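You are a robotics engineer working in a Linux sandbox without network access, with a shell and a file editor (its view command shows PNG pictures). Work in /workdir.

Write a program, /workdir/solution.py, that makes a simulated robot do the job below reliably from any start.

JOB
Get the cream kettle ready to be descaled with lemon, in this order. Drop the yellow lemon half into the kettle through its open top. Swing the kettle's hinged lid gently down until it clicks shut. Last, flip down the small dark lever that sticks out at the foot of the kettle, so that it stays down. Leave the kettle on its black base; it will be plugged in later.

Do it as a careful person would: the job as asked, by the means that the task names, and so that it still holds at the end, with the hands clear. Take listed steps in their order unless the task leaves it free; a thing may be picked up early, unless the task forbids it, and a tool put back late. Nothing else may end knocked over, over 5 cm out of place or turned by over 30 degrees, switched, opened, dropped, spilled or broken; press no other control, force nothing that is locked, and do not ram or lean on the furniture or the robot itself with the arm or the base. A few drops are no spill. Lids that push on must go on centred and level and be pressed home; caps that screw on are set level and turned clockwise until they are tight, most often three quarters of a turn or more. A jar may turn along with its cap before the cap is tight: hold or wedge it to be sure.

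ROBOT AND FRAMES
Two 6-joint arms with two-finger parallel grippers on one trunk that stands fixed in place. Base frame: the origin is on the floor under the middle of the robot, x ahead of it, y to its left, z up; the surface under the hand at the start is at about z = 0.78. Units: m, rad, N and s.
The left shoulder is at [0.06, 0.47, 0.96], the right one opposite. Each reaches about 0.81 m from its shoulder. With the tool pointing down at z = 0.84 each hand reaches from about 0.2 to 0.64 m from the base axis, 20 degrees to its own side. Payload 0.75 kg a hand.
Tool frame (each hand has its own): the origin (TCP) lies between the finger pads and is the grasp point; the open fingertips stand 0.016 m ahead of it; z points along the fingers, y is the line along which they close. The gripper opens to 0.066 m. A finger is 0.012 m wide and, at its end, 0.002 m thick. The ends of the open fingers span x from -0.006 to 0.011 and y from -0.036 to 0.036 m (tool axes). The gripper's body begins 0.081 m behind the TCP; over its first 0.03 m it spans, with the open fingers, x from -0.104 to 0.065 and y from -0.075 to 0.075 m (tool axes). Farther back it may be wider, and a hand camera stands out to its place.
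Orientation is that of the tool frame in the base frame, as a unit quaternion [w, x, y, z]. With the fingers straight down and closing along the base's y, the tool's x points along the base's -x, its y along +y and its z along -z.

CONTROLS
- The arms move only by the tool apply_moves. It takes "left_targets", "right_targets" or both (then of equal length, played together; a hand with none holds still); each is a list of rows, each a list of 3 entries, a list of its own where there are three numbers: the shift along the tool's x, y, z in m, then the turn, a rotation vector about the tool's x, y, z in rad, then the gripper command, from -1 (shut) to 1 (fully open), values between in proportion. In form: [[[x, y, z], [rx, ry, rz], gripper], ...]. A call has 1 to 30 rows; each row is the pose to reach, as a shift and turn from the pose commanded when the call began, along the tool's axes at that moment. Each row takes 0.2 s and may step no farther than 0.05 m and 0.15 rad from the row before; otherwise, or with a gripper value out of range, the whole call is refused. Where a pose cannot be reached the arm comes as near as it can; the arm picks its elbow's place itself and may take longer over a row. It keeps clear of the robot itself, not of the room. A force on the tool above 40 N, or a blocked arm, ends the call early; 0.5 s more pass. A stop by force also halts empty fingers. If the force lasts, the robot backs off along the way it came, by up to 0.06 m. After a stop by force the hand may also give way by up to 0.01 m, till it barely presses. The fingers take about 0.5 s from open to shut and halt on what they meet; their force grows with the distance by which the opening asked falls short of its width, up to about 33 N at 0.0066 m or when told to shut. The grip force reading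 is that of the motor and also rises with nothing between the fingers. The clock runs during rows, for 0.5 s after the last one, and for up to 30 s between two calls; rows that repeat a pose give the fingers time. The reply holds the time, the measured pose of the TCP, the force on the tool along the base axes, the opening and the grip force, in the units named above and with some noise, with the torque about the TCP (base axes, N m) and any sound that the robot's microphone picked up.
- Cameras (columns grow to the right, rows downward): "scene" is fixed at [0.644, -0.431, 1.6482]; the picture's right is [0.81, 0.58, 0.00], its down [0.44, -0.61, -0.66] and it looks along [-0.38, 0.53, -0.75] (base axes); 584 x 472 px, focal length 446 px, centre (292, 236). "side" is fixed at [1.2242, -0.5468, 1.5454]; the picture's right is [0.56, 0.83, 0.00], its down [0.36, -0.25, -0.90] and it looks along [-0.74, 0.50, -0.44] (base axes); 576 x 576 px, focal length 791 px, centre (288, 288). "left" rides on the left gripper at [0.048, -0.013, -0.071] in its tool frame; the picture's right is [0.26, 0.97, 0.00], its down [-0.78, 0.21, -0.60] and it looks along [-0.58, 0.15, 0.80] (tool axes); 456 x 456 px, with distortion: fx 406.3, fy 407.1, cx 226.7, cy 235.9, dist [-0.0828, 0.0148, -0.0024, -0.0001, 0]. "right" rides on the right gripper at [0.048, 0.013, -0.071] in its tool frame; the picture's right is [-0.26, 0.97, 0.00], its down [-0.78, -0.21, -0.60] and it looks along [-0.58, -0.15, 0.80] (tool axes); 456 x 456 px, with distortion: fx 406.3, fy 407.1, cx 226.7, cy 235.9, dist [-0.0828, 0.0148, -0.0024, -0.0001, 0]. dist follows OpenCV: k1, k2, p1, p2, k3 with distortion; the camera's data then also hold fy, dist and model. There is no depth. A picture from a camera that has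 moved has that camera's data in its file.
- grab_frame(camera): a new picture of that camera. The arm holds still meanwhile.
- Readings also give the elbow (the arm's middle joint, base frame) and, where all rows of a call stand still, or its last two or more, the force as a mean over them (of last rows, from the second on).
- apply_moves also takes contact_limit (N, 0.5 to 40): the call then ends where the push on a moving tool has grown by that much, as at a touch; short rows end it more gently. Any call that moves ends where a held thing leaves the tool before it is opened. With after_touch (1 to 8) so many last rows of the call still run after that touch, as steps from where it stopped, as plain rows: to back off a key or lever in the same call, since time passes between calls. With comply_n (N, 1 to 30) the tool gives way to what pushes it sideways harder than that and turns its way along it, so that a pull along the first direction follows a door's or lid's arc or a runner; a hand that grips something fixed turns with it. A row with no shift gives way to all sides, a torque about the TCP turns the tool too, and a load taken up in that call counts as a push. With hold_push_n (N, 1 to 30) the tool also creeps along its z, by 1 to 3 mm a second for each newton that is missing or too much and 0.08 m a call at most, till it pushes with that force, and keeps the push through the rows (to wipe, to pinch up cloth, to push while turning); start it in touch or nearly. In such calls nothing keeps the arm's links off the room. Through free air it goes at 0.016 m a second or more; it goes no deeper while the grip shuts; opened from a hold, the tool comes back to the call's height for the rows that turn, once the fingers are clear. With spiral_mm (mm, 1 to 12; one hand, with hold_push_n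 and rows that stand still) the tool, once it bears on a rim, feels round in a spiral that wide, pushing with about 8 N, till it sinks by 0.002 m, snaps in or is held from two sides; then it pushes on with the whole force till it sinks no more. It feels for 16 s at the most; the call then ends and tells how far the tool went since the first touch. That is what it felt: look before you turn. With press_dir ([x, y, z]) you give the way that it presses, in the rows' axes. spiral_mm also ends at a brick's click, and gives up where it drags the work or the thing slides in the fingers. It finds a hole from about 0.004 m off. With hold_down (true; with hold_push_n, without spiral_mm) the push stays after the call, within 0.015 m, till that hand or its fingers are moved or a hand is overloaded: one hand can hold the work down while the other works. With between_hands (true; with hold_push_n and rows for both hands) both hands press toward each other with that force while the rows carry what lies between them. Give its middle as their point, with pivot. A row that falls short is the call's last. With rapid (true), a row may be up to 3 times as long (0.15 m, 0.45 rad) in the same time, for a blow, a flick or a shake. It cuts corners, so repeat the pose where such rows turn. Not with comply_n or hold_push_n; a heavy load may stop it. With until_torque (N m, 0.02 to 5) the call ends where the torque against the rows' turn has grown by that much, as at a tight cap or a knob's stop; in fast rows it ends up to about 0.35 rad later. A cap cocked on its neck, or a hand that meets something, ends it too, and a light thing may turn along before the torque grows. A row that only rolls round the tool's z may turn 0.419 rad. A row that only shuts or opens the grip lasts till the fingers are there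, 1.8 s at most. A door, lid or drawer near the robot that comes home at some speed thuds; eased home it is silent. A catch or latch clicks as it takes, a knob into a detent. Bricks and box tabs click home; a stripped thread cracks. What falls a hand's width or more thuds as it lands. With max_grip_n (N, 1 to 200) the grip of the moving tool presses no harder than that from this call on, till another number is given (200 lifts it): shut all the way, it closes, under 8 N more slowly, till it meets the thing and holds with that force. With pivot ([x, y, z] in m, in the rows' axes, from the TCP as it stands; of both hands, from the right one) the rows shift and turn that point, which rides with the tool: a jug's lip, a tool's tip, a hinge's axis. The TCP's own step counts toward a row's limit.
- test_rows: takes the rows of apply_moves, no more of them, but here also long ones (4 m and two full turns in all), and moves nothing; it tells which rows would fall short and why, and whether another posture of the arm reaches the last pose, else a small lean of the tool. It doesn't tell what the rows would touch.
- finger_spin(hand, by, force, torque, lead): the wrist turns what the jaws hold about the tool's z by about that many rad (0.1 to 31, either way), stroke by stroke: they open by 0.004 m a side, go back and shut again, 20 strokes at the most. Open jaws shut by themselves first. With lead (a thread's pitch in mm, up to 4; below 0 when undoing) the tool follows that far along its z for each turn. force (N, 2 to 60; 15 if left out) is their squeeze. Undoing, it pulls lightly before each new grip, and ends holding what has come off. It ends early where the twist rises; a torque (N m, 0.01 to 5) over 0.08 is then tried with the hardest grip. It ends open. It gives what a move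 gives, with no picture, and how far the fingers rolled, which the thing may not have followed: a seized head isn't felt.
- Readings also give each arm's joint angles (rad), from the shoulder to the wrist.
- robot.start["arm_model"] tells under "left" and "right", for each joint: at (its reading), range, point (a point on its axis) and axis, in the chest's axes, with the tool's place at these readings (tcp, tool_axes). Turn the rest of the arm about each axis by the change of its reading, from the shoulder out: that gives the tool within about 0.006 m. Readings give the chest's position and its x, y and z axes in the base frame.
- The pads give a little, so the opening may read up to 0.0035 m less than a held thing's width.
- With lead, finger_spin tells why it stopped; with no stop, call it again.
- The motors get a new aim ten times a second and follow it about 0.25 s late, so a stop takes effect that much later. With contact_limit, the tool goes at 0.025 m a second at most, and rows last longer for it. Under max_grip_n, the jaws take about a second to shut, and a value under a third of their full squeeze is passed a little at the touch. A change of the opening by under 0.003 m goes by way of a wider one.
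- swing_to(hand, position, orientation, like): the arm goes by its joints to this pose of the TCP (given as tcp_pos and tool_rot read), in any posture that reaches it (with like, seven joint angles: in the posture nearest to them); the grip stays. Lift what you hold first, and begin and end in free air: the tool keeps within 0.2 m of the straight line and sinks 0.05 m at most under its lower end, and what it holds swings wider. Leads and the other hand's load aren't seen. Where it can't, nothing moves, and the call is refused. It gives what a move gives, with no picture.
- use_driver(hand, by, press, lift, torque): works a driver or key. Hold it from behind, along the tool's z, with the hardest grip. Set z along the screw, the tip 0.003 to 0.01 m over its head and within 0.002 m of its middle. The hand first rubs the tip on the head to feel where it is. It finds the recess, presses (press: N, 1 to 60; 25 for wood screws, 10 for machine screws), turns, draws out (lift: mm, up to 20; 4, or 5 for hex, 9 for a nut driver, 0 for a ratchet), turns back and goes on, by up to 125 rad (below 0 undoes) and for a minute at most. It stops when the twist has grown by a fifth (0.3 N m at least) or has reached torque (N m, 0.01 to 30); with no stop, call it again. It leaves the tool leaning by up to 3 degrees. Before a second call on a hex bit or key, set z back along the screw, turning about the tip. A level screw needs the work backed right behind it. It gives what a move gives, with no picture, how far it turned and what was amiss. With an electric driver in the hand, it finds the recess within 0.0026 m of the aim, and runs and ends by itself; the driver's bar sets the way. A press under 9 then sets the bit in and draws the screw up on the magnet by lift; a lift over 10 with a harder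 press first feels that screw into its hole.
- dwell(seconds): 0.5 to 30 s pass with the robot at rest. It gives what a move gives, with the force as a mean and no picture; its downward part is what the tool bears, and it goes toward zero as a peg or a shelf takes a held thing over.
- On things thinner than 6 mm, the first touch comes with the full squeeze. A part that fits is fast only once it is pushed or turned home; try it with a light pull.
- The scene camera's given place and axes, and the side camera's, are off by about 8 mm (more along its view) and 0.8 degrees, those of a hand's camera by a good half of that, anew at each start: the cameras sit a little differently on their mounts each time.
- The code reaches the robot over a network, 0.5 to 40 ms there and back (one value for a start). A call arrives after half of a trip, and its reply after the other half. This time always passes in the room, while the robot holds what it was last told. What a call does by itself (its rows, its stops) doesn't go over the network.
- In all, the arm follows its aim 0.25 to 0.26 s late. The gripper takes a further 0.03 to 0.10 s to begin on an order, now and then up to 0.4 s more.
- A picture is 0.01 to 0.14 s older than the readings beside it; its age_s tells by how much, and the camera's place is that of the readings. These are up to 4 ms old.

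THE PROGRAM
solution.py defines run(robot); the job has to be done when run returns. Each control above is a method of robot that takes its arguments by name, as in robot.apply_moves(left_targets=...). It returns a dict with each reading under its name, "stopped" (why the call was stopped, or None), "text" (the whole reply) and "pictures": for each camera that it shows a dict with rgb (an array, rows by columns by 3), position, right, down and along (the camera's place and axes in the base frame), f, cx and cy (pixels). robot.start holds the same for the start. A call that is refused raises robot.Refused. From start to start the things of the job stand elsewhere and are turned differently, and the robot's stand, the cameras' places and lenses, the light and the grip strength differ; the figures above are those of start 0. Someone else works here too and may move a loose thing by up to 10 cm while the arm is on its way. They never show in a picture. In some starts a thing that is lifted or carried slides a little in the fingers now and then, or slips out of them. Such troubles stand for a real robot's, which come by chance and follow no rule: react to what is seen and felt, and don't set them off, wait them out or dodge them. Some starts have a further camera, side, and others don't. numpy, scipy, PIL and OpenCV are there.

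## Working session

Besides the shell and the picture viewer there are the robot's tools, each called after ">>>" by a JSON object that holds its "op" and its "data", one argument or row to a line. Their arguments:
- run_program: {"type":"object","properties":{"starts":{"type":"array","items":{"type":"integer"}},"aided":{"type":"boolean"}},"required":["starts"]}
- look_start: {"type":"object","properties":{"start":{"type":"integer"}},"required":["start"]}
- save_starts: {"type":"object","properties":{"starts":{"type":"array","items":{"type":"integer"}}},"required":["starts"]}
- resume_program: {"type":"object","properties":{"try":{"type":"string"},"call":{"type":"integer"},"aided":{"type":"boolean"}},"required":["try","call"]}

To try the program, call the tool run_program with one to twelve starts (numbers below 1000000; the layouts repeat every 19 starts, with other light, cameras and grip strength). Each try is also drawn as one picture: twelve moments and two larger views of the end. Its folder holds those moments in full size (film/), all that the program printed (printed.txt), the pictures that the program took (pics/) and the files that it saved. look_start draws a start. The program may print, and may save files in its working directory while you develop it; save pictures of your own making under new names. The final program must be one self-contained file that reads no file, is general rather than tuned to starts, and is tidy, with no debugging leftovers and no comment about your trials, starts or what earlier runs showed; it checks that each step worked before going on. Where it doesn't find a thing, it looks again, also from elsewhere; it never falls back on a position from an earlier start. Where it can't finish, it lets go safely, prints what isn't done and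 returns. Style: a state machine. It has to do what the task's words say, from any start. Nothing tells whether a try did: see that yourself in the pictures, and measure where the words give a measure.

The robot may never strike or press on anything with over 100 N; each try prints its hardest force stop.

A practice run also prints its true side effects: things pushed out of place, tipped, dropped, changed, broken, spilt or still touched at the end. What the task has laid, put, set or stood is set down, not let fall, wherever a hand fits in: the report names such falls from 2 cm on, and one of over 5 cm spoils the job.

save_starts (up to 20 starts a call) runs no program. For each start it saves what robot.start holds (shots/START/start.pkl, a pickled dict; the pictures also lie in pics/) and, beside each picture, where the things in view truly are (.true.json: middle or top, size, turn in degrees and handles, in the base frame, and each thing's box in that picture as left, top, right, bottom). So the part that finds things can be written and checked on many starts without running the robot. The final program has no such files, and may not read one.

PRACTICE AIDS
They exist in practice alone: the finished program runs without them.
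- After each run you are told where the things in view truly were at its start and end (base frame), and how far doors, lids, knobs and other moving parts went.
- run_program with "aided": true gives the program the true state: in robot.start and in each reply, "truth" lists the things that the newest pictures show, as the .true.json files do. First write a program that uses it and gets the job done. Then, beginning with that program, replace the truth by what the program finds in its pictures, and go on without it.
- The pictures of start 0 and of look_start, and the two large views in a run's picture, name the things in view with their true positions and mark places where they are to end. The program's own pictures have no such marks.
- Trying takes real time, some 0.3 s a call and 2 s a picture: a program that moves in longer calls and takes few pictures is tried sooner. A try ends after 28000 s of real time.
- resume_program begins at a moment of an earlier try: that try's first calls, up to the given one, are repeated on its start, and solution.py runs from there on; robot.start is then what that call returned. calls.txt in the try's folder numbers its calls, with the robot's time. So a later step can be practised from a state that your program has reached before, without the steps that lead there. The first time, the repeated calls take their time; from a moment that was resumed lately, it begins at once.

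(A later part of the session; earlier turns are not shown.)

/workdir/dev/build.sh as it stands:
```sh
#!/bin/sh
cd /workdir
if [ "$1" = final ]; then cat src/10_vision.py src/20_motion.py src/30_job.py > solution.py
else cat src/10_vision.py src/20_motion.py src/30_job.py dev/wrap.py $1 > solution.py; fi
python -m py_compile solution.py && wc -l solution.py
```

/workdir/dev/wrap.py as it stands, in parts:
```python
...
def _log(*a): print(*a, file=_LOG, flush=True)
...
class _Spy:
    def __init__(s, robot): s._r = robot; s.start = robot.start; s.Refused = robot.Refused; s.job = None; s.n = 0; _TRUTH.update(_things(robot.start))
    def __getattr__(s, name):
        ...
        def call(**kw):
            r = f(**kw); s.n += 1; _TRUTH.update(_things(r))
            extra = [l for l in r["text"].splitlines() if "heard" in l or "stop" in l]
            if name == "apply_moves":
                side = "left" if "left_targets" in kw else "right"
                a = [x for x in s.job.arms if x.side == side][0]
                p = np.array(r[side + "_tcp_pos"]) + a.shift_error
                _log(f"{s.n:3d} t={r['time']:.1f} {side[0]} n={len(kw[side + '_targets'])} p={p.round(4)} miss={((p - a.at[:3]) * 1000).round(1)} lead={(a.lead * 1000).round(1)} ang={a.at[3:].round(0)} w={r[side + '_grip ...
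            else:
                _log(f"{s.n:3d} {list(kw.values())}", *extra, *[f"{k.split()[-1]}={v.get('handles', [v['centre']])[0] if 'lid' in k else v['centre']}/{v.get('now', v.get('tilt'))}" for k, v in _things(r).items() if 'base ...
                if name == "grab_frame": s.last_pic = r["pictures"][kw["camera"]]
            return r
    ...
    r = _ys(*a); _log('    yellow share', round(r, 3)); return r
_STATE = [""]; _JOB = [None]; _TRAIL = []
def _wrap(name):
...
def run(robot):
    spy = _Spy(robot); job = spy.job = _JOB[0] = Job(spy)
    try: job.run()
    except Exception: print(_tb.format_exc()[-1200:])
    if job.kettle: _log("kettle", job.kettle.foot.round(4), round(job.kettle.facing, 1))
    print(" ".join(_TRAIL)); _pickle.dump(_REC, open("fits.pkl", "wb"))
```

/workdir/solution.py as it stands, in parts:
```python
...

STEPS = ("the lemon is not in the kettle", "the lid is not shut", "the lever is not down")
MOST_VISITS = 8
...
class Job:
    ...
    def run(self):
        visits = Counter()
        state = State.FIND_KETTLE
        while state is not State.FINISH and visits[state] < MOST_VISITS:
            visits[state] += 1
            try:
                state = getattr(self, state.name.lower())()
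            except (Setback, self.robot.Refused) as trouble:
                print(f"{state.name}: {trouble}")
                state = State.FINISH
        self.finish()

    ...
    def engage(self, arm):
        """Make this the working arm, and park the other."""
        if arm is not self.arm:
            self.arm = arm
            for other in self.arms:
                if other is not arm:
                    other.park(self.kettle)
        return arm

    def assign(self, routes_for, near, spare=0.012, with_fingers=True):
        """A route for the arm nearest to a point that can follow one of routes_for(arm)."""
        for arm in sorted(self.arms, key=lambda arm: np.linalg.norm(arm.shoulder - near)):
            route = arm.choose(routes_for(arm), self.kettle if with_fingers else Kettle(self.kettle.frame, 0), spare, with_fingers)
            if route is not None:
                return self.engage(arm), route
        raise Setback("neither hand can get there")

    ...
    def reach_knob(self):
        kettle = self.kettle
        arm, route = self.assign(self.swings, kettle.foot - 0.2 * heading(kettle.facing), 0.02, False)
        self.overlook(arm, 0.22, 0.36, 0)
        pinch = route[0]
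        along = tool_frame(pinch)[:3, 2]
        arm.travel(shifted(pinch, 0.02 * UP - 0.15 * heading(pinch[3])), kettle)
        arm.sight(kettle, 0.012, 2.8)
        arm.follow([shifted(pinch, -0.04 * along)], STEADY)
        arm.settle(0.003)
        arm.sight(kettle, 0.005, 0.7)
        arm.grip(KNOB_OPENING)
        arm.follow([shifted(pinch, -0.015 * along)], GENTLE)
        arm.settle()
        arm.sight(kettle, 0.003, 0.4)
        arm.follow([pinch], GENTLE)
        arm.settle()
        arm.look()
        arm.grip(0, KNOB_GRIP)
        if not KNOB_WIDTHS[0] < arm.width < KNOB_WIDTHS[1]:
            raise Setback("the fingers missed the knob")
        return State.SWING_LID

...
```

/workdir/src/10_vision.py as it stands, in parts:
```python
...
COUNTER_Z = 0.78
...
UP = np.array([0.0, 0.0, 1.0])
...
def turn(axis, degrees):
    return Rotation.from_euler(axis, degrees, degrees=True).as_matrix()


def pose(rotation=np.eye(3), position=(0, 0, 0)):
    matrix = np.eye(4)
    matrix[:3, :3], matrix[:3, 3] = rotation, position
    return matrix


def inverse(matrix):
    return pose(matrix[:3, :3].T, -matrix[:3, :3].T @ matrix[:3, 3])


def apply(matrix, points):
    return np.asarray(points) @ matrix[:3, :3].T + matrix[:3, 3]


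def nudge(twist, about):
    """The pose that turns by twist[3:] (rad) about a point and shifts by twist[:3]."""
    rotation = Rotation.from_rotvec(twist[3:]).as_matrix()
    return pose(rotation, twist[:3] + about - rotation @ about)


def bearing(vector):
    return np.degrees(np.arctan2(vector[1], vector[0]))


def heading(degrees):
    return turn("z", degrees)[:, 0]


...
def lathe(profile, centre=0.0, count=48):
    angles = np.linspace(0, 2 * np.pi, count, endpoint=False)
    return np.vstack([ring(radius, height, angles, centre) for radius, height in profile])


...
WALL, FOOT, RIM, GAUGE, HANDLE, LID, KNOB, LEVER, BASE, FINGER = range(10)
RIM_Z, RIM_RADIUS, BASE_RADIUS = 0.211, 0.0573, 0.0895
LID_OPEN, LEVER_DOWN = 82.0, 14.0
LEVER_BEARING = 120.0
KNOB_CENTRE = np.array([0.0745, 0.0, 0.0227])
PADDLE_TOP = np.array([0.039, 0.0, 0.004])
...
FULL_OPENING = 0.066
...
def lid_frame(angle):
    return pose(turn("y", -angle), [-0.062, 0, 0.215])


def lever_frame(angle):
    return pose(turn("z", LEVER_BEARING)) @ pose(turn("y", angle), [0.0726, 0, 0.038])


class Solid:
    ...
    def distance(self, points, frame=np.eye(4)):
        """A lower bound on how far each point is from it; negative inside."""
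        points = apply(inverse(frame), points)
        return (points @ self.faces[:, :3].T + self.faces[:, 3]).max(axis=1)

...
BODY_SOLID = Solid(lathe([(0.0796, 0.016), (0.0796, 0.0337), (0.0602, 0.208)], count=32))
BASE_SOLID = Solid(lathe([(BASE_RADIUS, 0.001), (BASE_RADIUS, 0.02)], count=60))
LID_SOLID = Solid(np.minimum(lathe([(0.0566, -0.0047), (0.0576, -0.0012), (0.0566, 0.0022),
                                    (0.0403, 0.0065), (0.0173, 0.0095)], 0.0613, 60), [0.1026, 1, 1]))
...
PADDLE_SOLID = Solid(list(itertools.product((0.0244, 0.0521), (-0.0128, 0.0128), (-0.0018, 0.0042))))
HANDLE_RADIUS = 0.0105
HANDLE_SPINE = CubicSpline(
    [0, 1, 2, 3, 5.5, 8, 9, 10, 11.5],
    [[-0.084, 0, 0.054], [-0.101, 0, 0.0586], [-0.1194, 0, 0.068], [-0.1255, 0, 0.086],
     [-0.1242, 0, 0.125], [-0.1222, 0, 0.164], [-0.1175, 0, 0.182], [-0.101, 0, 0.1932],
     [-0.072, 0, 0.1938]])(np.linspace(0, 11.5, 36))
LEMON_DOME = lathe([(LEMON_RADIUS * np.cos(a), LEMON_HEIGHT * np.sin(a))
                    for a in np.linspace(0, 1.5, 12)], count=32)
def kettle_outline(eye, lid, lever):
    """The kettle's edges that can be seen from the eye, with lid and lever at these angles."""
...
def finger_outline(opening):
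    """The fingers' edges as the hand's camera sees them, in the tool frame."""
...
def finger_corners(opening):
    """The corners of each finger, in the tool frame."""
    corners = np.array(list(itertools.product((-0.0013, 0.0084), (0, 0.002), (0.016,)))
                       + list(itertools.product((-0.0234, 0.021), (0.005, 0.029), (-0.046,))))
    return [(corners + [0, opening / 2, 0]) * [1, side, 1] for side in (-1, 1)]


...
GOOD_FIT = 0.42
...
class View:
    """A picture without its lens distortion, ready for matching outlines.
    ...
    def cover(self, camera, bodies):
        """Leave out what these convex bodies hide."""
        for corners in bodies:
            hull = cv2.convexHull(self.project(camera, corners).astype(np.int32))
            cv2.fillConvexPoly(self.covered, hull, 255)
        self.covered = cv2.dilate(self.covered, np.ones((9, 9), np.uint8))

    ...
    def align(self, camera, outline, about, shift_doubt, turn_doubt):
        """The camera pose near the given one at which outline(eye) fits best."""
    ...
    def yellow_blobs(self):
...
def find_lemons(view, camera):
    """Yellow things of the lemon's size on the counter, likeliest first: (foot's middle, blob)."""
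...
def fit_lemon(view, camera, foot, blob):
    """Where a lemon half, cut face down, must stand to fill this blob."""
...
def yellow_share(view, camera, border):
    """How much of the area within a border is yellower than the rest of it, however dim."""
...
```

View /workdir/viz/m.png

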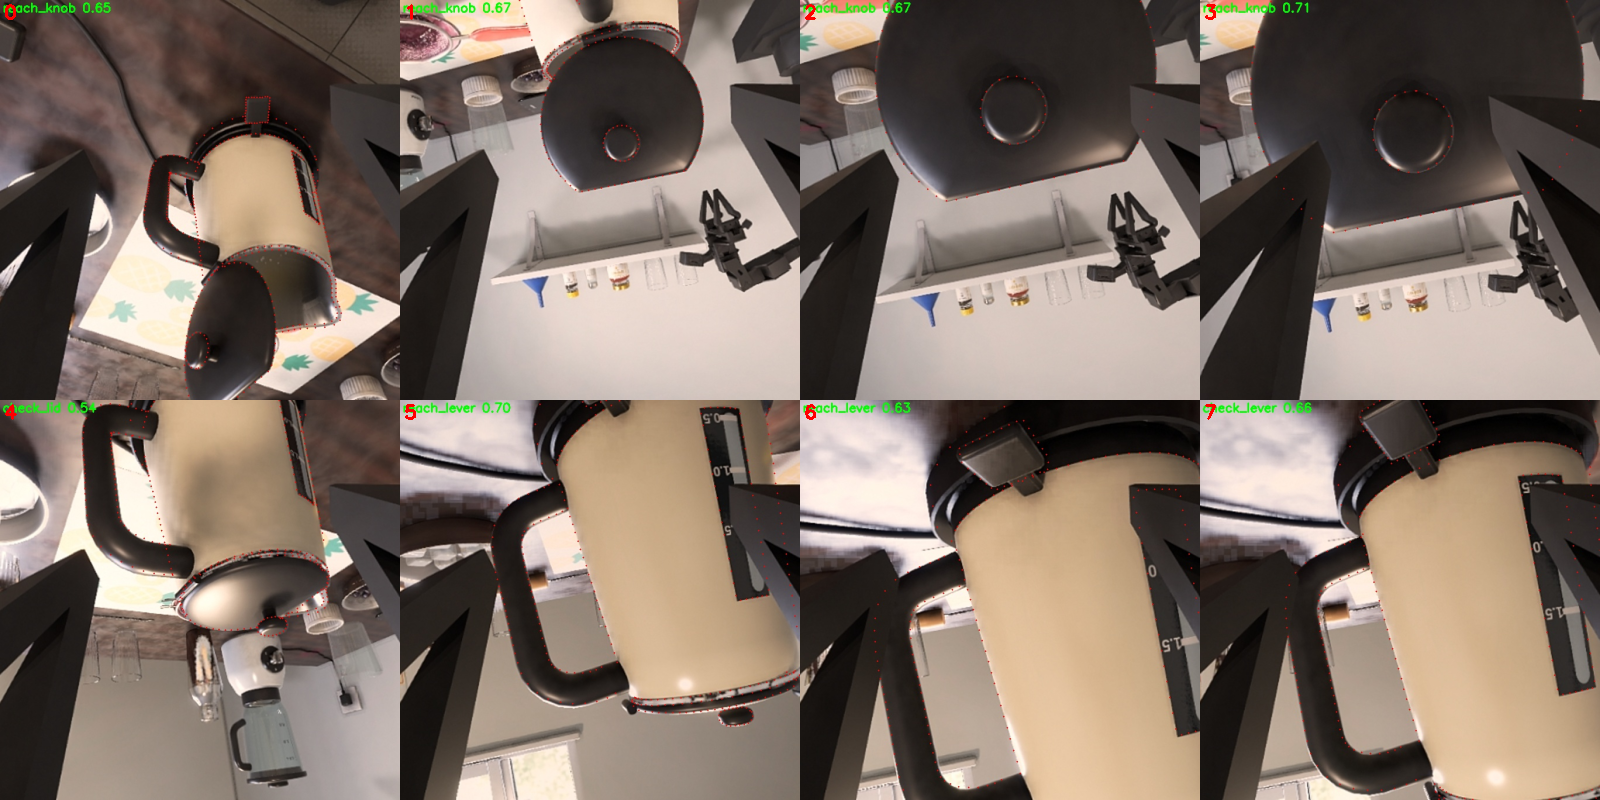

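View /workdir/runs/009_start0/film.png

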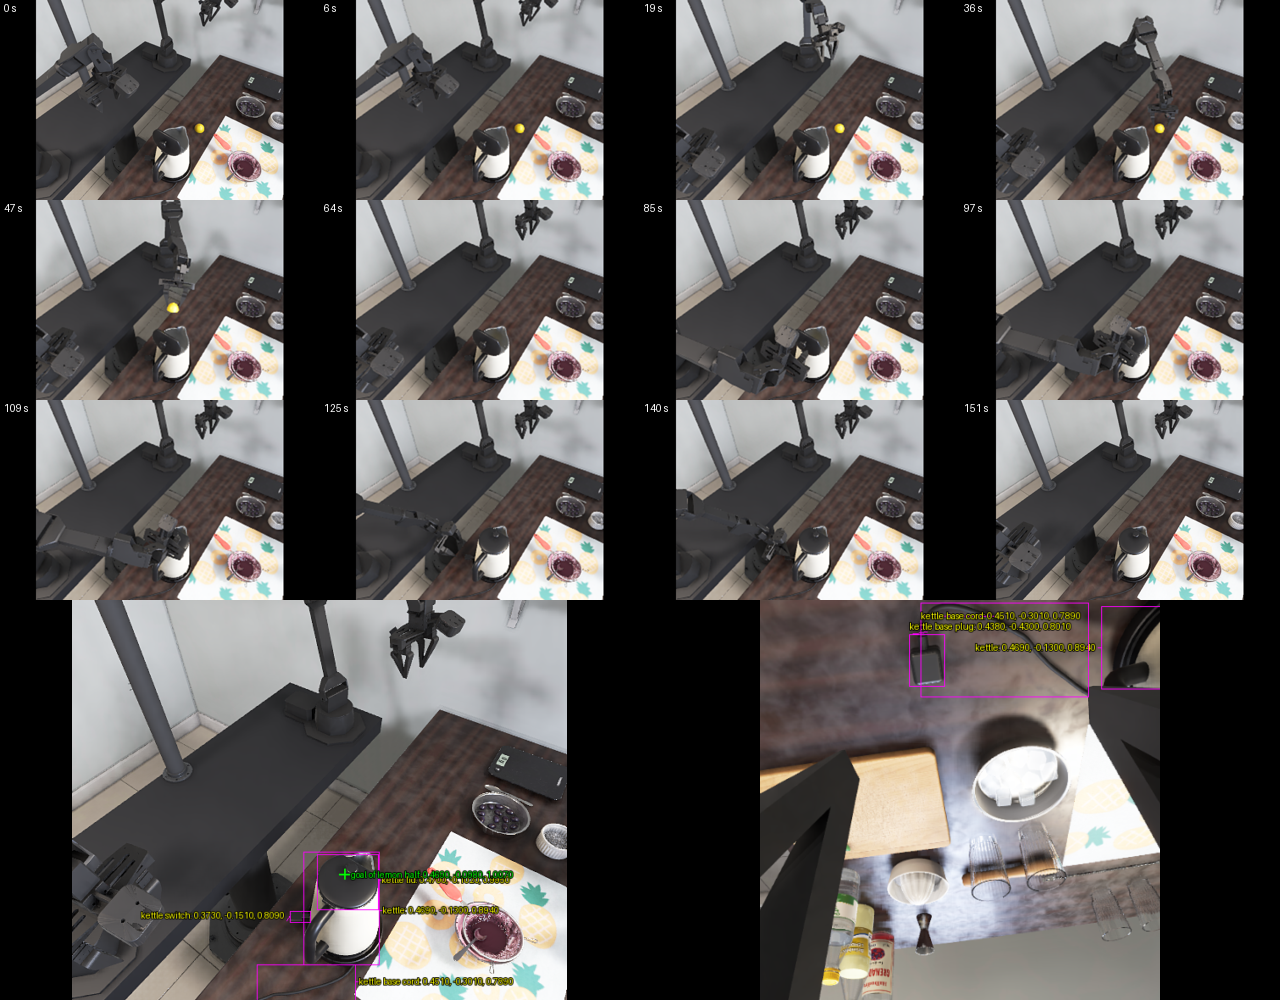

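```bash
cd /workdir && cat > src/20_motion.py <<'E'


class Kettle:
    """Where the kettle stands, and the angles of its lid and lever."""

    def __init__(self, frame, lid=LID_OPEN, lever=0.0):
        self.frame, self.lid, self.lever = frame, lid, lever

    @property
    def foot(self):
        return self.frame[:3, 3]

    @property
    def mouth(self):
        return self.foot + RIM_Z * UP

    @property
    def facing(self):
        return bearing(self.frame[:3, 0])

    def knob(self, angle):
        return apply(self.frame @ lid_frame(angle), KNOB_CENTRE)

    def paddle(self, angle):
        return apply(self.frame @ lever_frame(angle), PADDLE_TOP)

    def clearance(self, points):
        points = apply(inverse(self.frame), points)
        handle_and_spout = np.vstack([HANDLE_SPINE, [0.07, 0, RIM_Z - 0.005]])
        return min(BODY_SOLID.distance(points).min(), BASE_SOLID.distance(points).min(),
                   LID_SOLID.distance(points, lid_frame(self.lid)).min(),
                   PADDLE_SOLID.distance(points, lever_frame(self.lever)).min(),
                   np.linalg.norm(points[:, None] - handle_and_spout, axis=2).min() - HANDLE_RADIUS)

    def in_line_with_mouth(self, view, camera, blob):
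        eye, ray = camera[:3, 3], view.ray(camera, blob.centre)
        crossing = eye + ray * (self.mouth[2] - eye[2]) / min(ray[2], -1e-6)
        return np.linalg.norm(crossing - self.mouth) < RIM_RADIUS

    def shows_lemon(self, view, camera):
        return yellow_share(view, camera, self.foot + INNER_FLOOR) > 0.012

    def likeliest(self, view, camera, parts, settings):
        """The (lid, lever) angles among the settings at which these parts fit the view best."""
        camera = inverse(self.frame) @ camera

        def support(setting):
            edges = kettle_outline(camera[:3, 3], *setting)
            return view.support(camera, edges[np.isin(edges[:, 10], parts)], least=20)

        return max(settings, key=support)


# ---------------------------------------------------------------------- arms
# A stance is [x, y, z, azimuth, tilt, roll]: the fingers lean from straight down
# by tilt toward the azimuth, and the hand is rolled about them. A route is a
# list of stances.

Pace = namedtuple("Pace", "shift turn")

BRISK, STEADY, GENTLE = Pace(0.03, 8.0), Pace(0.018, 4.5), Pace(0.005, 2.0)
ARM_LINK, HAND_LENGTH = 0.303, 0.2
TRAVEL_Z = COUNTER_Z + 0.38
MOST_LEAD = 0.025
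HAND_BODY = np.array(
    [(x, y, z) for x, half in ((-0.104, 0.03), (-0.07, 0.035), (-0.035, 0.06), (0, 0.075),
                               (0.033, 0.06), (0.065, 0.03))
     for y in np.linspace(-half, half, 5) for z in (-0.081, -0.111)]
    + list(itertools.product((-0.04, 0.04), (-0.04, 0.04), (-0.15, -0.2))))


class Setback(Exception):
    """A step did not go as it should."""


class KettleLost(Setback):
    """A hand's camera does not show the kettle where it was thought to be."""


def stance(point, azimuth, tilt, roll=0.0, held_at=(0, 0, 0)):
    """The stance that brings the tool's point held_at to the given point."""
    at = np.r_[point, azimuth, tilt, roll].astype(float)
    at[:3] -= tool_frame(at)[:3, :3] @ held_at
    return at


def tool_frame(at):
    return pose(turn("ZYZ", [at[3], 180 - at[4], at[5]]), at[:3])


def shifted(at, up=0.0, back=0.0):
    return at + np.r_[up * UP - back * heading(at[3]), 0, 0, 0]


def raised(at, height):
    return shifted(at, up=max(height - at[2], 0))


def fill_in(route, pace):
    """The stances along a route, one step apart, without the first."""
    path = []
    for start, end in zip(route, route[1:]):
        steps = max(np.linalg.norm((end - start)[:3]) / pace.shift,
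                    np.linalg.norm((end - start)[3:]) / pace.turn, 1)
        path += list(np.linspace(start, end, int(np.ceil(steps)) + 1)[1:])
    return path


def steps_between(start, end):
    """Poses up to the end one, each within a row's reach of the one before."""
    shift = end[:3, 3] - start[:3, 3]
    spin = Rotation.from_matrix(end[:3, :3] @ start[:3, :3].T).as_rotvec()
    count = int(max(np.linalg.norm(shift) / 0.036, np.linalg.norm(spin) / 0.145)) + 1
    return [nudge(np.r_[shift, spin] * step / count, start[:3, 3]) @ start for step in range(1, count + 1)]


class Arm:
    """One arm and its camera.

    Stances are true poses. The readings differ from them by errors that sight()
    measures, and the command must lead the readings to overcome the joints' friction.
    """

    def __init__(self, robot, side):
        self.robot, self.side = robot, side
        self.outward = 1 if side == "left" else -1
        self.shoulder = np.add(robot.start["chest position"], robot.start["arm_model"][side]["point"][1])
        self.take_reading(robot.start)
        self.forget_errors()
        self.command, self.lead, self.opening = self.reading, np.zeros(3), FULL_OPENING
        self.at = stance(self.reading[:3, 3], bearing(-self.reading[:3, 0]), 0)
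        self.finger_pictures = [robot.start["pictures"][side]]
        self.given_mount = inverse(self.reading) @ View(self.finger_pictures[0]).camera
        self.mount = self.given_mount
        self.clicks = 0

    # Readings

    def take_reading(self, reply):
        w, x, y, z = reply[self.side + "_tool_rot"]
        self.reading = pose(Rotation.from_quat([x, y, z, w]).as_matrix(), reply[self.side + "_tcp_pos"])
        self.width = reply[self.side + "_grip_width"]

    def listen(self, reply):
        self.clicks += sum("heard" in line and "click" in line for line in reply["text"].splitlines())

    def forget_errors(self):
        self.turn_error, self.shift_error = np.eye(3), np.zeros(3)

    @property
    def tool(self):
        return pose(self.turn_error @ self.reading[:3, :3], self.reading[:3, 3] + self.shift_error)

    @property
    def mount_known(self):
        return self.mount is not self.given_mount

    def as_read(self, at):
        return pose(self.turn_error.T @ tool_frame(at)[:3, :3], at[:3] - self.shift_error)

    def bearing_to(self, point):
        return bearing(point - self.shoulder)

    def holds(self, widths):
        return self.opening == 0 and widths[0] < self.width < widths[1]

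    # Seeing

    def look(self):
        """A new view from the hand, and the camera's true pose."""
        reply = self.robot.grab_frame(camera=self.side)
        self.listen(reply)
        picture = reply["pictures"][self.side]
        if not self.mount_known and self.width > FULL_OPENING - 0.002:
            self.find_mount(picture)
        view = View(picture)
        view.cover(self.mount, finger_corners(self.width))
        self.reading = view.camera @ inverse(self.given_mount)
        return view, self.tool @ self.mount

    def find_mount(self, picture):
        """Find the camera's place on the hand from the open fingers, with the backdrops averaged out."""
        self.finger_pictures.append(picture)
        if len(self.finger_pictures) >= 4:
            view = View(dict(picture, rgb=np.mean([each["rgb"] for each in self.finger_pictures], axis=0)))
            fit = view.align(self.given_mount, lambda eye: finger_outline(self.width),
                             self.given_mount[:3, 3], 0.004, 0.35)
            if fit.quality > 0.5:
                self.mount = fit.camera

    def sight(self, kettle, shift_doubt, turn_doubt, without=()):
        """Measure the readings' errors on the kettle. Gives the view and the camera's true pose."""
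        def outline(eye):
            edges = kettle_outline(eye, kettle.lid, kettle.lever)
            return edges[~np.isin(edges[:, 10], without)]

        view, camera = self.look()
        local = inverse(kettle.frame)
        fit = view.align(local @ camera, outline, apply(local, self.tool[:3, 3]), shift_doubt, turn_doubt)
        if fit.quality < GOOD_FIT:
            raise KettleLost(f"the {self.side} camera doesn't show the kettle as expected")
        tool = kettle.frame @ fit.camera @ inverse(self.mount)
        self.turn_error = tool[:3, :3] @ self.reading[:3, :3].T
        self.shift_error = tool[:3, 3] - self.reading[:3, 3]
        return view, kettle.frame @ fit.camera

    # Planning

    def reaches(self, at, spare):
        """Whether the joints can take this stance, with so much stretch to spare."""
        unrolled = self.as_read(np.r_[at[:5], 0])
        wrist = apply(unrolled, [0, 0, -HAND_LENGTH]) - self.shoulder
        span = np.linalg.norm(wrist)
        if not 0.15 < span < 2 * ARM_LINK - spare:
            return False
        rise, bend = np.degrees([np.arcsin(wrist[2] / span), np.arccos(span / (2 * ARM_LINK))])
        hand = turn("ZY", [bearing(wrist), 90 - rise + bend]).T @ unrolled[:3, :3]
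        pitch = np.degrees(np.arccos(hand[2, 2]))
        spin, roll = bearing(hand[:, 2]), bearing(hand[2] * [-1, 1, 1]) + at[5]
        return 8 < pitch < 124 and abs(spin) < 120 and abs(roll) < 172 and rise + bend > 12

    def room(self, path, kettle, with_fingers):
        """How near the hand comes to the kettle along a path."""
        points = HAND_BODY
        if with_fingers:
            points = np.vstack([points] + [np.linspace(corners[:4], corners[4:], 5).reshape(-1, 3)
                                           for corners in finger_corners(self.width)])
        return kettle.clearance(np.vstack([apply(tool_frame(at), points) for at in path]))

    def choose(self, routes, kettle, spares=(0.05, 0.03, 0.015), with_fingers=True):
        """The first route with ample room and stretch to spare, else the roomiest that will do."""
        paths = [(route, fill_in(route, BRISK) or route) for route in routes]
        best, most = None, 0.002
        for spare, (route, path) in itertools.product(spares, paths):
            if all(self.reaches(at, spare) for at in path[::-1]):
                room = self.room(path, kettle, with_fingers) if kettle else np.inf
                if room > 0.016:
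                    return route
                if room > most:
                    best, most = route, room
        return best

    # Moving

    def follow(self, route, pace):
        poses = [self.command]
        for at in fill_in([self.at, *route], pace):
            poses += steps_between(poses[-1], pose(position=self.lead) @ self.as_read(at))
        self.at = route[-1]
        self.play(poses[1:] + poses[-1:])

    def play(self, poses, **options):
        for first in range(0, len(poses), 30):
            batch = poses[first:first + 30]
            rows = [[step[:3, 3].tolist(), Rotation.from_matrix(step[:3, :3]).as_rotvec().tolist(),
                     2 * self.opening / FULL_OPENING - 1] for step in inverse(self.command) @ batch]
            reply = self.robot.apply_moves(**{self.side + "_targets": rows}, **options)
            self.take_reading(reply)
            self.listen(reply)
            self.command = batch[-1]
            if reply["stopped"]:
                self.stay()
                raise Setback(f"the {self.side} arm stopped: {reply['stopped']}")

    def stay(self):
        """Take the pose in which the arm has come to rest as the commanded one."""
        def mismatch(angles):
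            wrong = self.tool[:3, :3].T @ tool_frame(np.r_[0, 0, 0, angles])[:3, :3]
            return np.r_[Rotation.from_matrix(wrong).as_rotvec(degrees=True), 0.05 * (angles - self.at[3:])]

        self.command, self.lead = self.reading, np.zeros(3)
        self.at = np.r_[self.tool[:3, 3], least_squares(mismatch, self.at[3:]).x]

    def grip(self, opening, force=200):
        self.opening = opening
        self.play([self.command] * 3, max_grip_n=force)

    def relax(self):
        """Stop leading the command; friction keeps the tool where it is."""
        self.lead = np.zeros(3)
        self.follow([self.at], STEADY)

    def step_to(self, goal, share=0.7):
        """Make a short move, leading the command by a share of what the tool has fallen short."""
        self.lead = np.clip(self.lead + share * (self.at[:3] - self.tool[:3, 3]), -MOST_LEAD, MOST_LEAD)
        self.follow([goal], GENTLE)

    def creep_to(self, goal, tolerance=0.0015):
        for at in fill_in([self.at, goal], Pace(0.012, 5)):
            self.step_to(at)
        for _ in range(4):
            if np.linalg.norm(goal[:3] - self.tool[:3, 3]) > tolerance:
                self.step_to(goal, 0.9)

    def withdraw(self, up, back):
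        self.lead = np.zeros(3)
        self.follow([shifted(self.at, up, back)], STEADY)

    def travel(self, goal, kettle, pace=BRISK):
        """Go through free air, round the kettle."""
        up, over = raised(self.at, TRAVEL_Z), raised(goal, TRAVEL_Z)
        level = raised(self.at, goal[2]), raised(goal, self.at[2])
        back = shifted(self.at, 0.03, 0.1)
        ways = [[], level, [up], [over], [up, over], [back], [back, over]]
        route = self.choose([[self.at, *way, goal] for way in ways], kettle, spares=(0.004,))
        if route is None:
            raise Setback(f"the {self.side} hand has no clear way")
        self.lead = np.zeros(3)
        self.follow(route[1:], pace)

    def lookout(self, distance, inward):
        """A stance high over the counter, so far from the shoulder and turned so far inward."""
        azimuth = -inward * self.outward
        return stance([*(self.shoulder + distance * heading(azimuth))[:2], TRAVEL_Z], azimuth, 10)

    def park(self, kettle):
        goal = self.lookout(0.26, 10)
        if not np.allclose(self.at, goal):
            self.travel(goal, kettle)
E
python - <<'E'
s=open('src/10_vision.py').read()
s=s.replace("LEMON_DOME = ","INNER_FLOOR = lathe([(0.056, 0.058)])\nLEMON_DOME = ")
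open('src/10_vision.py','w').write(s)
E
cat > src/30_job.py <<'E'


# ----------------------------------------------------------------------- job

class State(Enum):
    FIND_KETTLE = auto()
    FIND_LEMON = auto()
    REACH_LEMON = auto()
    GRASP_LEMON = auto()
    CARRY_LEMON = auto()
    DROP_LEMON = auto()
    CHECK_LEMON = auto()
    CHECK_LID = auto()
    GRASP_KNOB = auto()
    SWING_LID = auto()
    CHECK_LEVER = auto()
    PRESS_LEVER = auto()
    RECOVER = auto()
    FINISH = auto()


Step = namedtuple("Step", "entry undone")

STEPS = (Step(State.FIND_LEMON, "the lemon is not in the kettle"),
         Step(State.CHECK_LID, "the lid is not shut"),
         Step(State.CHECK_LEVER, "the lever is not down"))
MOST_VISITS = 10

# Points in the tool frame, grip forces in N, and the openings that a held thing gives.
FINGERTIPS = np.array([0.0035, 0, 0.016])
LEMON_HOVER, LEMON_NEAR = np.array([-0.045, 0, 0.125]), np.array([-0.012, 0, 0.052])
KNOB_PINCH, KNOB_NEAR, KNOB_FAR = (np.array([0.003, 0, 0.0085 + gap]) for gap in (0, 0.015, 0.04))
PRESS_POINT = np.array([0.0084, 0, 0.016])
LEMON_GRIP, LEMON_WIDTHS = 14, (0.02, 0.06)
KNOB_GRIP, KNOB_WIDTHS = 5, (0.015, 0.028)
KNOB_OPENING = 0.046
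TIP_HEIGHT = 0.004


class Job:
    """The state machine. Each state is a method that gives the next state."""

    def __init__(self, robot):
        self.robot = robot
        self.arms = [Arm(robot, "left"), Arm(robot, "right")]
        self.arm = self.arms[0]
        self.cameras = {name: View(picture).camera for name, picture in robot.start["pictures"].items()
                        if name not in ("left", "right")}
        self.kettle = self.lemon = self.picked_at = self.trouble = None
        self.dropped_in = False
        self.steps_done = 0
        self.visits = Counter()

    def run(self):
        state = State.FIND_KETTLE
        while state is not State.FINISH and self.visits[state] < MOST_VISITS:
            self.visits[state] += 1
            try:
                state = getattr(self, state.name.lower())()
            except (Setback, self.robot.Refused) as trouble:
                print(f"{state.name}: {trouble}")
                self.trouble, state = trouble, State.RECOVER
        self.finish()

    def next_step(self):
        self.steps_done += 1
        for arm in self.arms:
            arm.clicks = 0
        return STEPS[self.steps_done].entry if self.steps_done < len(STEPS) else State.FINISH

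    # Looking, and choosing an arm

    def fixed_views(self):
        return {name: (View(self.robot.grab_frame(camera=name)["pictures"][name]), camera)
                for name, camera in self.cameras.items()}

    def surveys(self):
        """Ever more views of the counter: as things are, with the arms aside, then from the hands."""
        yield self.fixed_views()
        for arm in self.arms:
            arm.park(self.kettle)
        yield self.fixed_views()
        for arm, place in itertools.product(self.arms, ((0.2, 35), (0.3, 60), (0.4, 45), (0.36, 15))):
            self.engage(arm).travel(arm.lookout(*place), self.kettle)
            yield {arm.side: arm.look()}

    def engage(self, arm):
        """Make this the working arm, and park the other."""
        for other in self.arms:
            if other is not arm:
                other.park(self.kettle)
        self.arm = arm
        return arm

    def assign(self, routes_for, near, kettle, with_fingers=True):
        """The arm nearest to a point that can follow one of routes_for(arm), and that route."""
        for arm in sorted(self.arms, key=lambda arm: np.linalg.norm(arm.shoulder - near)):
            route = arm.choose(routes_for(arm), kettle, with_fingers=with_fingers)
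            if route is not None:
                return self.engage(arm), route
        raise Setback("neither hand can get there")

    def overlook(self, rolled, without=()):
        """Sight the whole kettle with the working hand, from a new angle after each setback."""
        arm = self.arm
        azimuth = arm.bearing_to(self.kettle.foot) + (0, 8, -8)[self.visits[State.RECOVER] % 3]
        if rolled:
            goal = shifted(stance(self.kettle.foot, azimuth, 62, -150 * arm.outward), 0.36, 0.18)
        else:
            goal = shifted(stance(self.kettle.foot, azimuth, 15), 0.34, 0.23)
        if not arm.mount_known:
            for at in np.linspace(arm.at, goal, 4)[1:3]:
                arm.travel(raised(at, goal[2]), self.kettle)
                arm.look()
        arm.travel(goal, self.kettle)
        return arm.sight(self.kettle, 0.016, 2.8, without)

    def find_kettle(self):
        angles = (self.kettle.lid, self.kettle.lever) if self.kettle else (LID_OPEN, 0.0)
        for views in self.surveys():
            fits = {name: search_kettle(*seen, *angles) for name, seen in views.items()}
            frames = {name: frame for name, (frame, quality) in fits.items() if quality > GOOD_FIT}
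            if frames:
                best = frames[max(frames, key=lambda name: fits[name][1])]
                frames = {name: frame for name, frame in frames.items() if np.abs(frame - best).max() < 0.1}
                mean = np.mean(list(frames.values()), axis=0)
                self.kettle = Kettle(pose(turn("z", bearing(mean[:3, 0])), mean[:3, 3]), *angles)
                for name in frames.keys() & self.cameras.keys():
                    self.cameras[name] = self.kettle.frame @ inverse(frames[name]) @ self.cameras[name]
                return STEPS[self.steps_done].entry
        print("The kettle is nowhere in sight.")
        return State.FINISH

    # The lemon

    def lemons_outside(self, view, camera):
        return [(foot, blob) for foot, blob in find_lemons(view, camera)
                if not self.kettle.in_line_with_mouth(view, camera, blob)]

    def find_lemon(self):
        for views in self.surveys():
            found = [foot for seen in views.values() for foot, _ in self.lemons_outside(*seen)]
            if found:
                self.lemon, self.dropped_in = found[0], False
                return State.REACH_LEMON
        if self.dropped_in:
            return self.next_step()
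        if self.picked_at is not None and self.visits[State.CHECK_LEMON] < 2:
            return State.CHECK_LEMON
        print("The lemon is nowhere in sight.")
        return State.FINISH

    def at_lemon(self, angles, held_at):
        return stance(self.lemon + TIP_HEIGHT * UP, *angles, held_at)

    def grasps(self, arm):
        """Routes down to the lemon. With the hand rolled over, its camera looks straight down on it."""
        for roll, tilt, swerve in itertools.product((-180, 0), (20, 32, 45), (-20, -35, -55, -75, 0, 25, 50)):
            angles = arm.bearing_to(self.lemon) + swerve * arm.outward, tilt, roll * arm.outward
            yield [self.at_lemon(angles, held_at) for held_at in (LEMON_HOVER, LEMON_NEAR, FINGERTIPS)]

    def spot_lemon(self):
        """Correct the lemon's place from the hand's view. Gives by how much, or None if it isn't seen."""
        view, camera = self.arm.look()
        found = self.lemons_outside(view, camera)
        if not found:
            return None
        foot, blob = found[0]
        if blob.whole:
            foot = fit_lemon(view, camera, foot, blob)
        before = self.lemon
        self.lemon = np.r_[foot[:2], COUNTER_Z]
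        return np.linalg.norm((self.lemon - before)[:2])

    def reach_lemon(self):
        sighted = None
        for _ in range(4):
            arm, route = self.assign(self.grasps, self.lemon, self.kettle)
            if arm is not sighted:
                self.overlook(rolled=route[0][5] != 0)
                sighted = arm
            arm.travel(route[0], self.kettle)
            change = self.spot_lemon()
            if change is None:
                break
            if change < 0.025:
                return State.GRASP_LEMON
        return State.FIND_LEMON

    def grasp_lemon(self):
        arm = self.arm
        angles = arm.at[3:]
        arm.follow([self.at_lemon(angles, LEMON_NEAR)], STEADY)
        change = self.spot_lemon()
        if change is None or change > 0.015:
            arm.withdraw(0.08, 0.02)
            return State.FIND_LEMON if change is None else State.REACH_LEMON
        self.picked_at = self.at_lemon(angles, FINGERTIPS)
        arm.creep_to(shifted(self.picked_at, up=0.022), 0.004)
        arm.creep_to(self.picked_at, 0.0025)
        arm.relax()
        arm.grip(0, LEMON_GRIP)
        if not arm.holds(LEMON_WIDTHS):
            raise Setback("the fingers missed the lemon")
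        arm.withdraw(0.05, 0.0)
        return State.CARRY_LEMON

    def drops(self):
        """Routes that bring the fingertips just over the kettle's open top, clear of its lid."""
        arm, kettle = self.arm, self.kettle
        point = kettle.mouth + 0.006 * heading(kettle.facing)
        for height, tilt, swerve in itertools.product((0.03, 0.045), (42, 50, 58, 66, 74), (-12, -20, 0)):
            azimuth = arm.bearing_to(point) + swerve * arm.outward
            over = stance(point + height * UP, azimuth, tilt, self.picked_at[5], FINGERTIPS)
            yield [shifted(over, 0.04, 0.13), shifted(over, 0.015, 0.03), over]

    def carry_lemon(self):
        arm = self.arm
        route = arm.choose(self.drops(), self.kettle)
        if route is None:
            raise Setback("the hand can't get over the kettle")
        arm.travel(route[0], self.kettle, STEADY)
        arm.step_to(route[0], 0.4)
        arm.follow(route[1:], STEADY)
        arm.creep_to(route[-1], 0.005)
        return State.DROP_LEMON

    def drop_lemon(self):
        arm = self.arm
        if not arm.holds(LEMON_WIDTHS):
            raise Setback("the lemon has left the fingers")
        view, camera = arm.look()
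        self.dropped_in = any(self.kettle.in_line_with_mouth(view, camera, blob) for blob in view.yellow_blobs())
        arm.grip(FULL_OPENING)
        return State.CHECK_LEMON

    def peeks(self, arm):
        """Stances in which the hand's camera looks down into the kettle."""
        for back, up, tilt in ((0.04, 0.12, 50), (0.055, 0.125, 58), (0.068, 0.13, 64)):
            azimuth = arm.bearing_to(self.kettle.foot) - 12 * arm.outward
            at = stance(self.kettle.mouth, azimuth, tilt, -175 * arm.outward, arm.mount[:3, 3])
            yield [shifted(at, up, back)]

    def check_lemon(self):
        arm = self.arm
        route = arm.choose(self.peeks(arm), self.kettle)
        if route is not None:
            arm.travel(route[0], self.kettle, STEADY)
            if self.kettle.shows_lemon(*arm.sight(self.kettle, 0.008, 2)):
                return self.next_step()
        return State.FIND_LEMON

    # The lid

    def at_knob(self, angle, angles, held_at=KNOB_PINCH):
        return stance(self.kettle.knob(angle), *angles, held_at)

    def swings(self, arm):
        """Routes along the knob's arc, with the fingers closing along the hinge, or nearly."""
        for swerve, tilt in ((0, 55), (6, 55), (6, 60), (12, 60), (18, 60), (-8, 55), (-16, 55)):
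            angles = self.kettle.facing + swerve * arm.outward, tilt, 0
            yield [self.at_knob(angle, angles) for angle in np.linspace(self.kettle.lid, 0, 5)]

    def assign_lid(self):
        behind = self.kettle.foot - 0.2 * heading(self.kettle.facing)
        return self.assign(self.swings, behind, Kettle(self.kettle.frame, lid=0), with_fingers=False)

    def check_lid(self):
        kettle = self.kettle
        arm, _ = self.assign_lid()
        seen = self.overlook(rolled=False, without=(LID, KNOB))
        angles = [*range(12), *range(12, 80, 2), LID_OPEN]
        kettle.lid, _ = kettle.likeliest(*seen, (LID, KNOB), [(angle, kettle.lever) for angle in angles])
        if kettle.lid > LID_OPEN - 5:
            kettle.lid = LID_OPEN
        if kettle.lid <= 4 and (arm.clicks or self.visits[State.SWING_LID] > 1):
            kettle.lid = 0.0
            return self.next_step()
        return State.GRASP_KNOB

    def grasp_knob(self):
        kettle = self.kettle
        arm, route = self.assign_lid()
        angles = route[0][3:]
        arm.travel(shifted(route[0], 0.025, 0.15), kettle)
        arm.sight(kettle, 0.012, 2.8)
        arm.follow([self.at_knob(kettle.lid, angles, KNOB_FAR)], STEADY)
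        arm.sight(kettle, 0.005, 0.7)
        arm.grip(KNOB_OPENING)
        arm.creep_to(self.at_knob(kettle.lid, angles, KNOB_NEAR), 0.003)
        arm.sight(kettle, 0.003, 0.4)
        arm.creep_to(route[0])
        arm.relax()
        arm.grip(0, KNOB_GRIP)
        if not arm.holds(KNOB_WIDTHS):
            raise Setback("the fingers missed the knob")
        return State.SWING_LID

    def swing_lid(self):
        arm, kettle = self.arm, self.kettle
        pinch = apply(arm.tool, KNOB_PINCH)
        angle = min(range(int(LID_OPEN) + 1), key=lambda angle: np.linalg.norm(kettle.knob(angle) - pinch))
        arm.clicks = 0
        while angle > -7 and arm.holds(KNOB_WIDTHS) and not (arm.clicks and angle < 10):
            angle -= 6 if angle > 12 else 2
            arm.step_to(self.at_knob(angle, arm.at[3:]))
        kettle.lid = 0.0
        arm.relax()
        self.let_go()
        return State.CHECK_LID

    # The lever

    def presses(self, arm):
        """Routes from a stance that shows the lever to one with the fingertips on it."""
        inward = self.kettle.facing + LEVER_BEARING - 180
        for swerve, tilt in itertools.product((0, -15, 15, -30, 30), (45, 55)):
            press = stance(self.kettle.paddle(0), inward + swerve, tilt, 0, PRESS_POINT)
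            yield [shifted(press, 0.06, 0.09), shifted(press, 0.03, 0.045), press]

    def check_lever(self):
        kettle = self.kettle
        arm, route = self.assign(self.presses, kettle.paddle(0), kettle, with_fingers=False)
        arm.travel(route[0], kettle)
        seen = arm.sight(kettle, 0.012, 2.8, without=(LEVER,))
        _, angle = kettle.likeliest(*seen, (LEVER,), [(kettle.lid, angle) for angle in range(-2, 18)])
        if angle > LEVER_DOWN / 2 and (arm.clicks or self.visits[State.PRESS_LEVER] > 1):
            kettle.lever = LEVER_DOWN
            return self.next_step()
        kettle.lever = LEVER_DOWN if angle > LEVER_DOWN / 2 else 0.0
        return State.PRESS_LEVER

    def press_lever(self):
        kettle = self.kettle
        arm, (_, near, press) = self.assign(self.presses, kettle.paddle(0), kettle, with_fingers=False)
        arm.follow([near], STEADY)
        arm.sight(kettle, 0.005, 1)
        arm.grip(0, KNOB_GRIP)
        arm.follow([shifted(press, 0.02, 0.005)], STEADY)
        arm.creep_to(shifted(press, up=0.008), 0.002)
        arm.clicks = 0
        for depth in np.arange(0, 0.025, 0.003):
            arm.step_to(shifted(press, up=-depth), share=np.array([0.5, 0.5, 0]))
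            if arm.clicks:
                break
        arm.withdraw(0.05, 0.01)
        arm.grip(FULL_OPENING)
        return State.CHECK_LEVER

    # Setbacks and the end

    def holds_lemon(self):
        return self.steps_done == 0 and self.arm.holds(LEMON_WIDTHS)

    def let_go(self):
        """Open the working hand and draw it away from what it was at."""
        arm = self.arm
        if self.steps_done < 2:
            arm.grip(KNOB_OPENING if self.steps_done == 1 else FULL_OPENING)
        if arm.at[2] < TRAVEL_Z - 0.03:
            arm.withdraw(0.05, 0.05 * np.sin(np.radians(arm.at[4])))
        arm.grip(FULL_OPENING)

    def recover(self):
        if self.holds_lemon():
            return State.CARRY_LEMON
        if self.steps_done == 1 and self.arm.holds(KNOB_WIDTHS):
            return State.SWING_LID
        self.let_go()
        if isinstance(self.trouble, KettleLost) or self.kettle is None:
            self.arm.forget_errors()
            return State.FIND_KETTLE
        return STEPS[self.steps_done].entry

    def put_lemon_back(self):
        self.arm.travel(shifted(self.picked_at, up=0.06), self.kettle, STEADY)
        self.arm.creep_to(self.picked_at, 0.004)

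    def finish(self):
        try:
            if self.holds_lemon():
                self.put_lemon_back()
            if self.arm.opening < FULL_OPENING:
                self.let_go()
            for arm in self.arms:
                arm.park(self.kettle)
        except (Setback, self.robot.Refused) as trouble:
            print(f"The hands are not parked: {trouble}")
        for step in STEPS[self.steps_done:]:
            print(f"Not done: {step.undone}.")


def run(robot):
    Job(robot).run()
E
python - <<'E'
s=open('dev/wrap.py').read()
s=s.replace("if 'base' not in k]","if k in ('lemon half', 'kettle', 'kettle lid', 'kettle switch')]")
s=s.replace("_STATE = [\"\"]","""_lk = Kettle.likeliest
def _spy_lk(self, view, camera, parts, settings):
    r = _lk(self, view, camera, parts, settings); c = inverse(self.frame) @ camera; sup = []
    for st in settings:
        e = kettle_outline(c[:3, 3], *st); sup.append(view.support(c, e[np.isin(e[:, 10], parts)], least=20))
    _log('    likeliest', r, round(max(sup), 2), np.round(sup[:20], 2).tolist()); return r
Kettle.likeliest = _spy_lk
_sk = search_kettle
def search_kettle(*a):
    r = _sk(*a); _log('    search', r[0] is not None and r[0][:2, 3].round(3), round(r[1], 2)); return r
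_STATE = [\"\"]""",1)
s=s.replace("    if job.kettle: _log","    _log('maxF', round(spy.maxF, 1)); print('maxF', round(spy.maxF, 1), end=' ')\n    if job.kettle: _log")
s=s.replace("s.n = 0;","s.n = 0; s.maxF = 0;").replace("                p = np.array(r[side","                s.maxF = max(s.maxF, np.linalg.norm(r[side + '_ft_force']))\n                p = np.array(r[side")
s=s.replace('print(" ".join(_TRAIL))','print(" ".join(_TRAIL).replace("find_kettle find_lemon reach_lemon grasp_lemon carry_lemon drop_lemon check_lemon", "[LEMON]").replace("check_lid grasp_knob swing_lid check_lid", "[LID]").replace("check_lever press_lever check_lever finish", "[LEVER]"))')
open('dev/wrap.py','w').write(s)
E
dev/build.sh
```

```text
1280 solution.py
```

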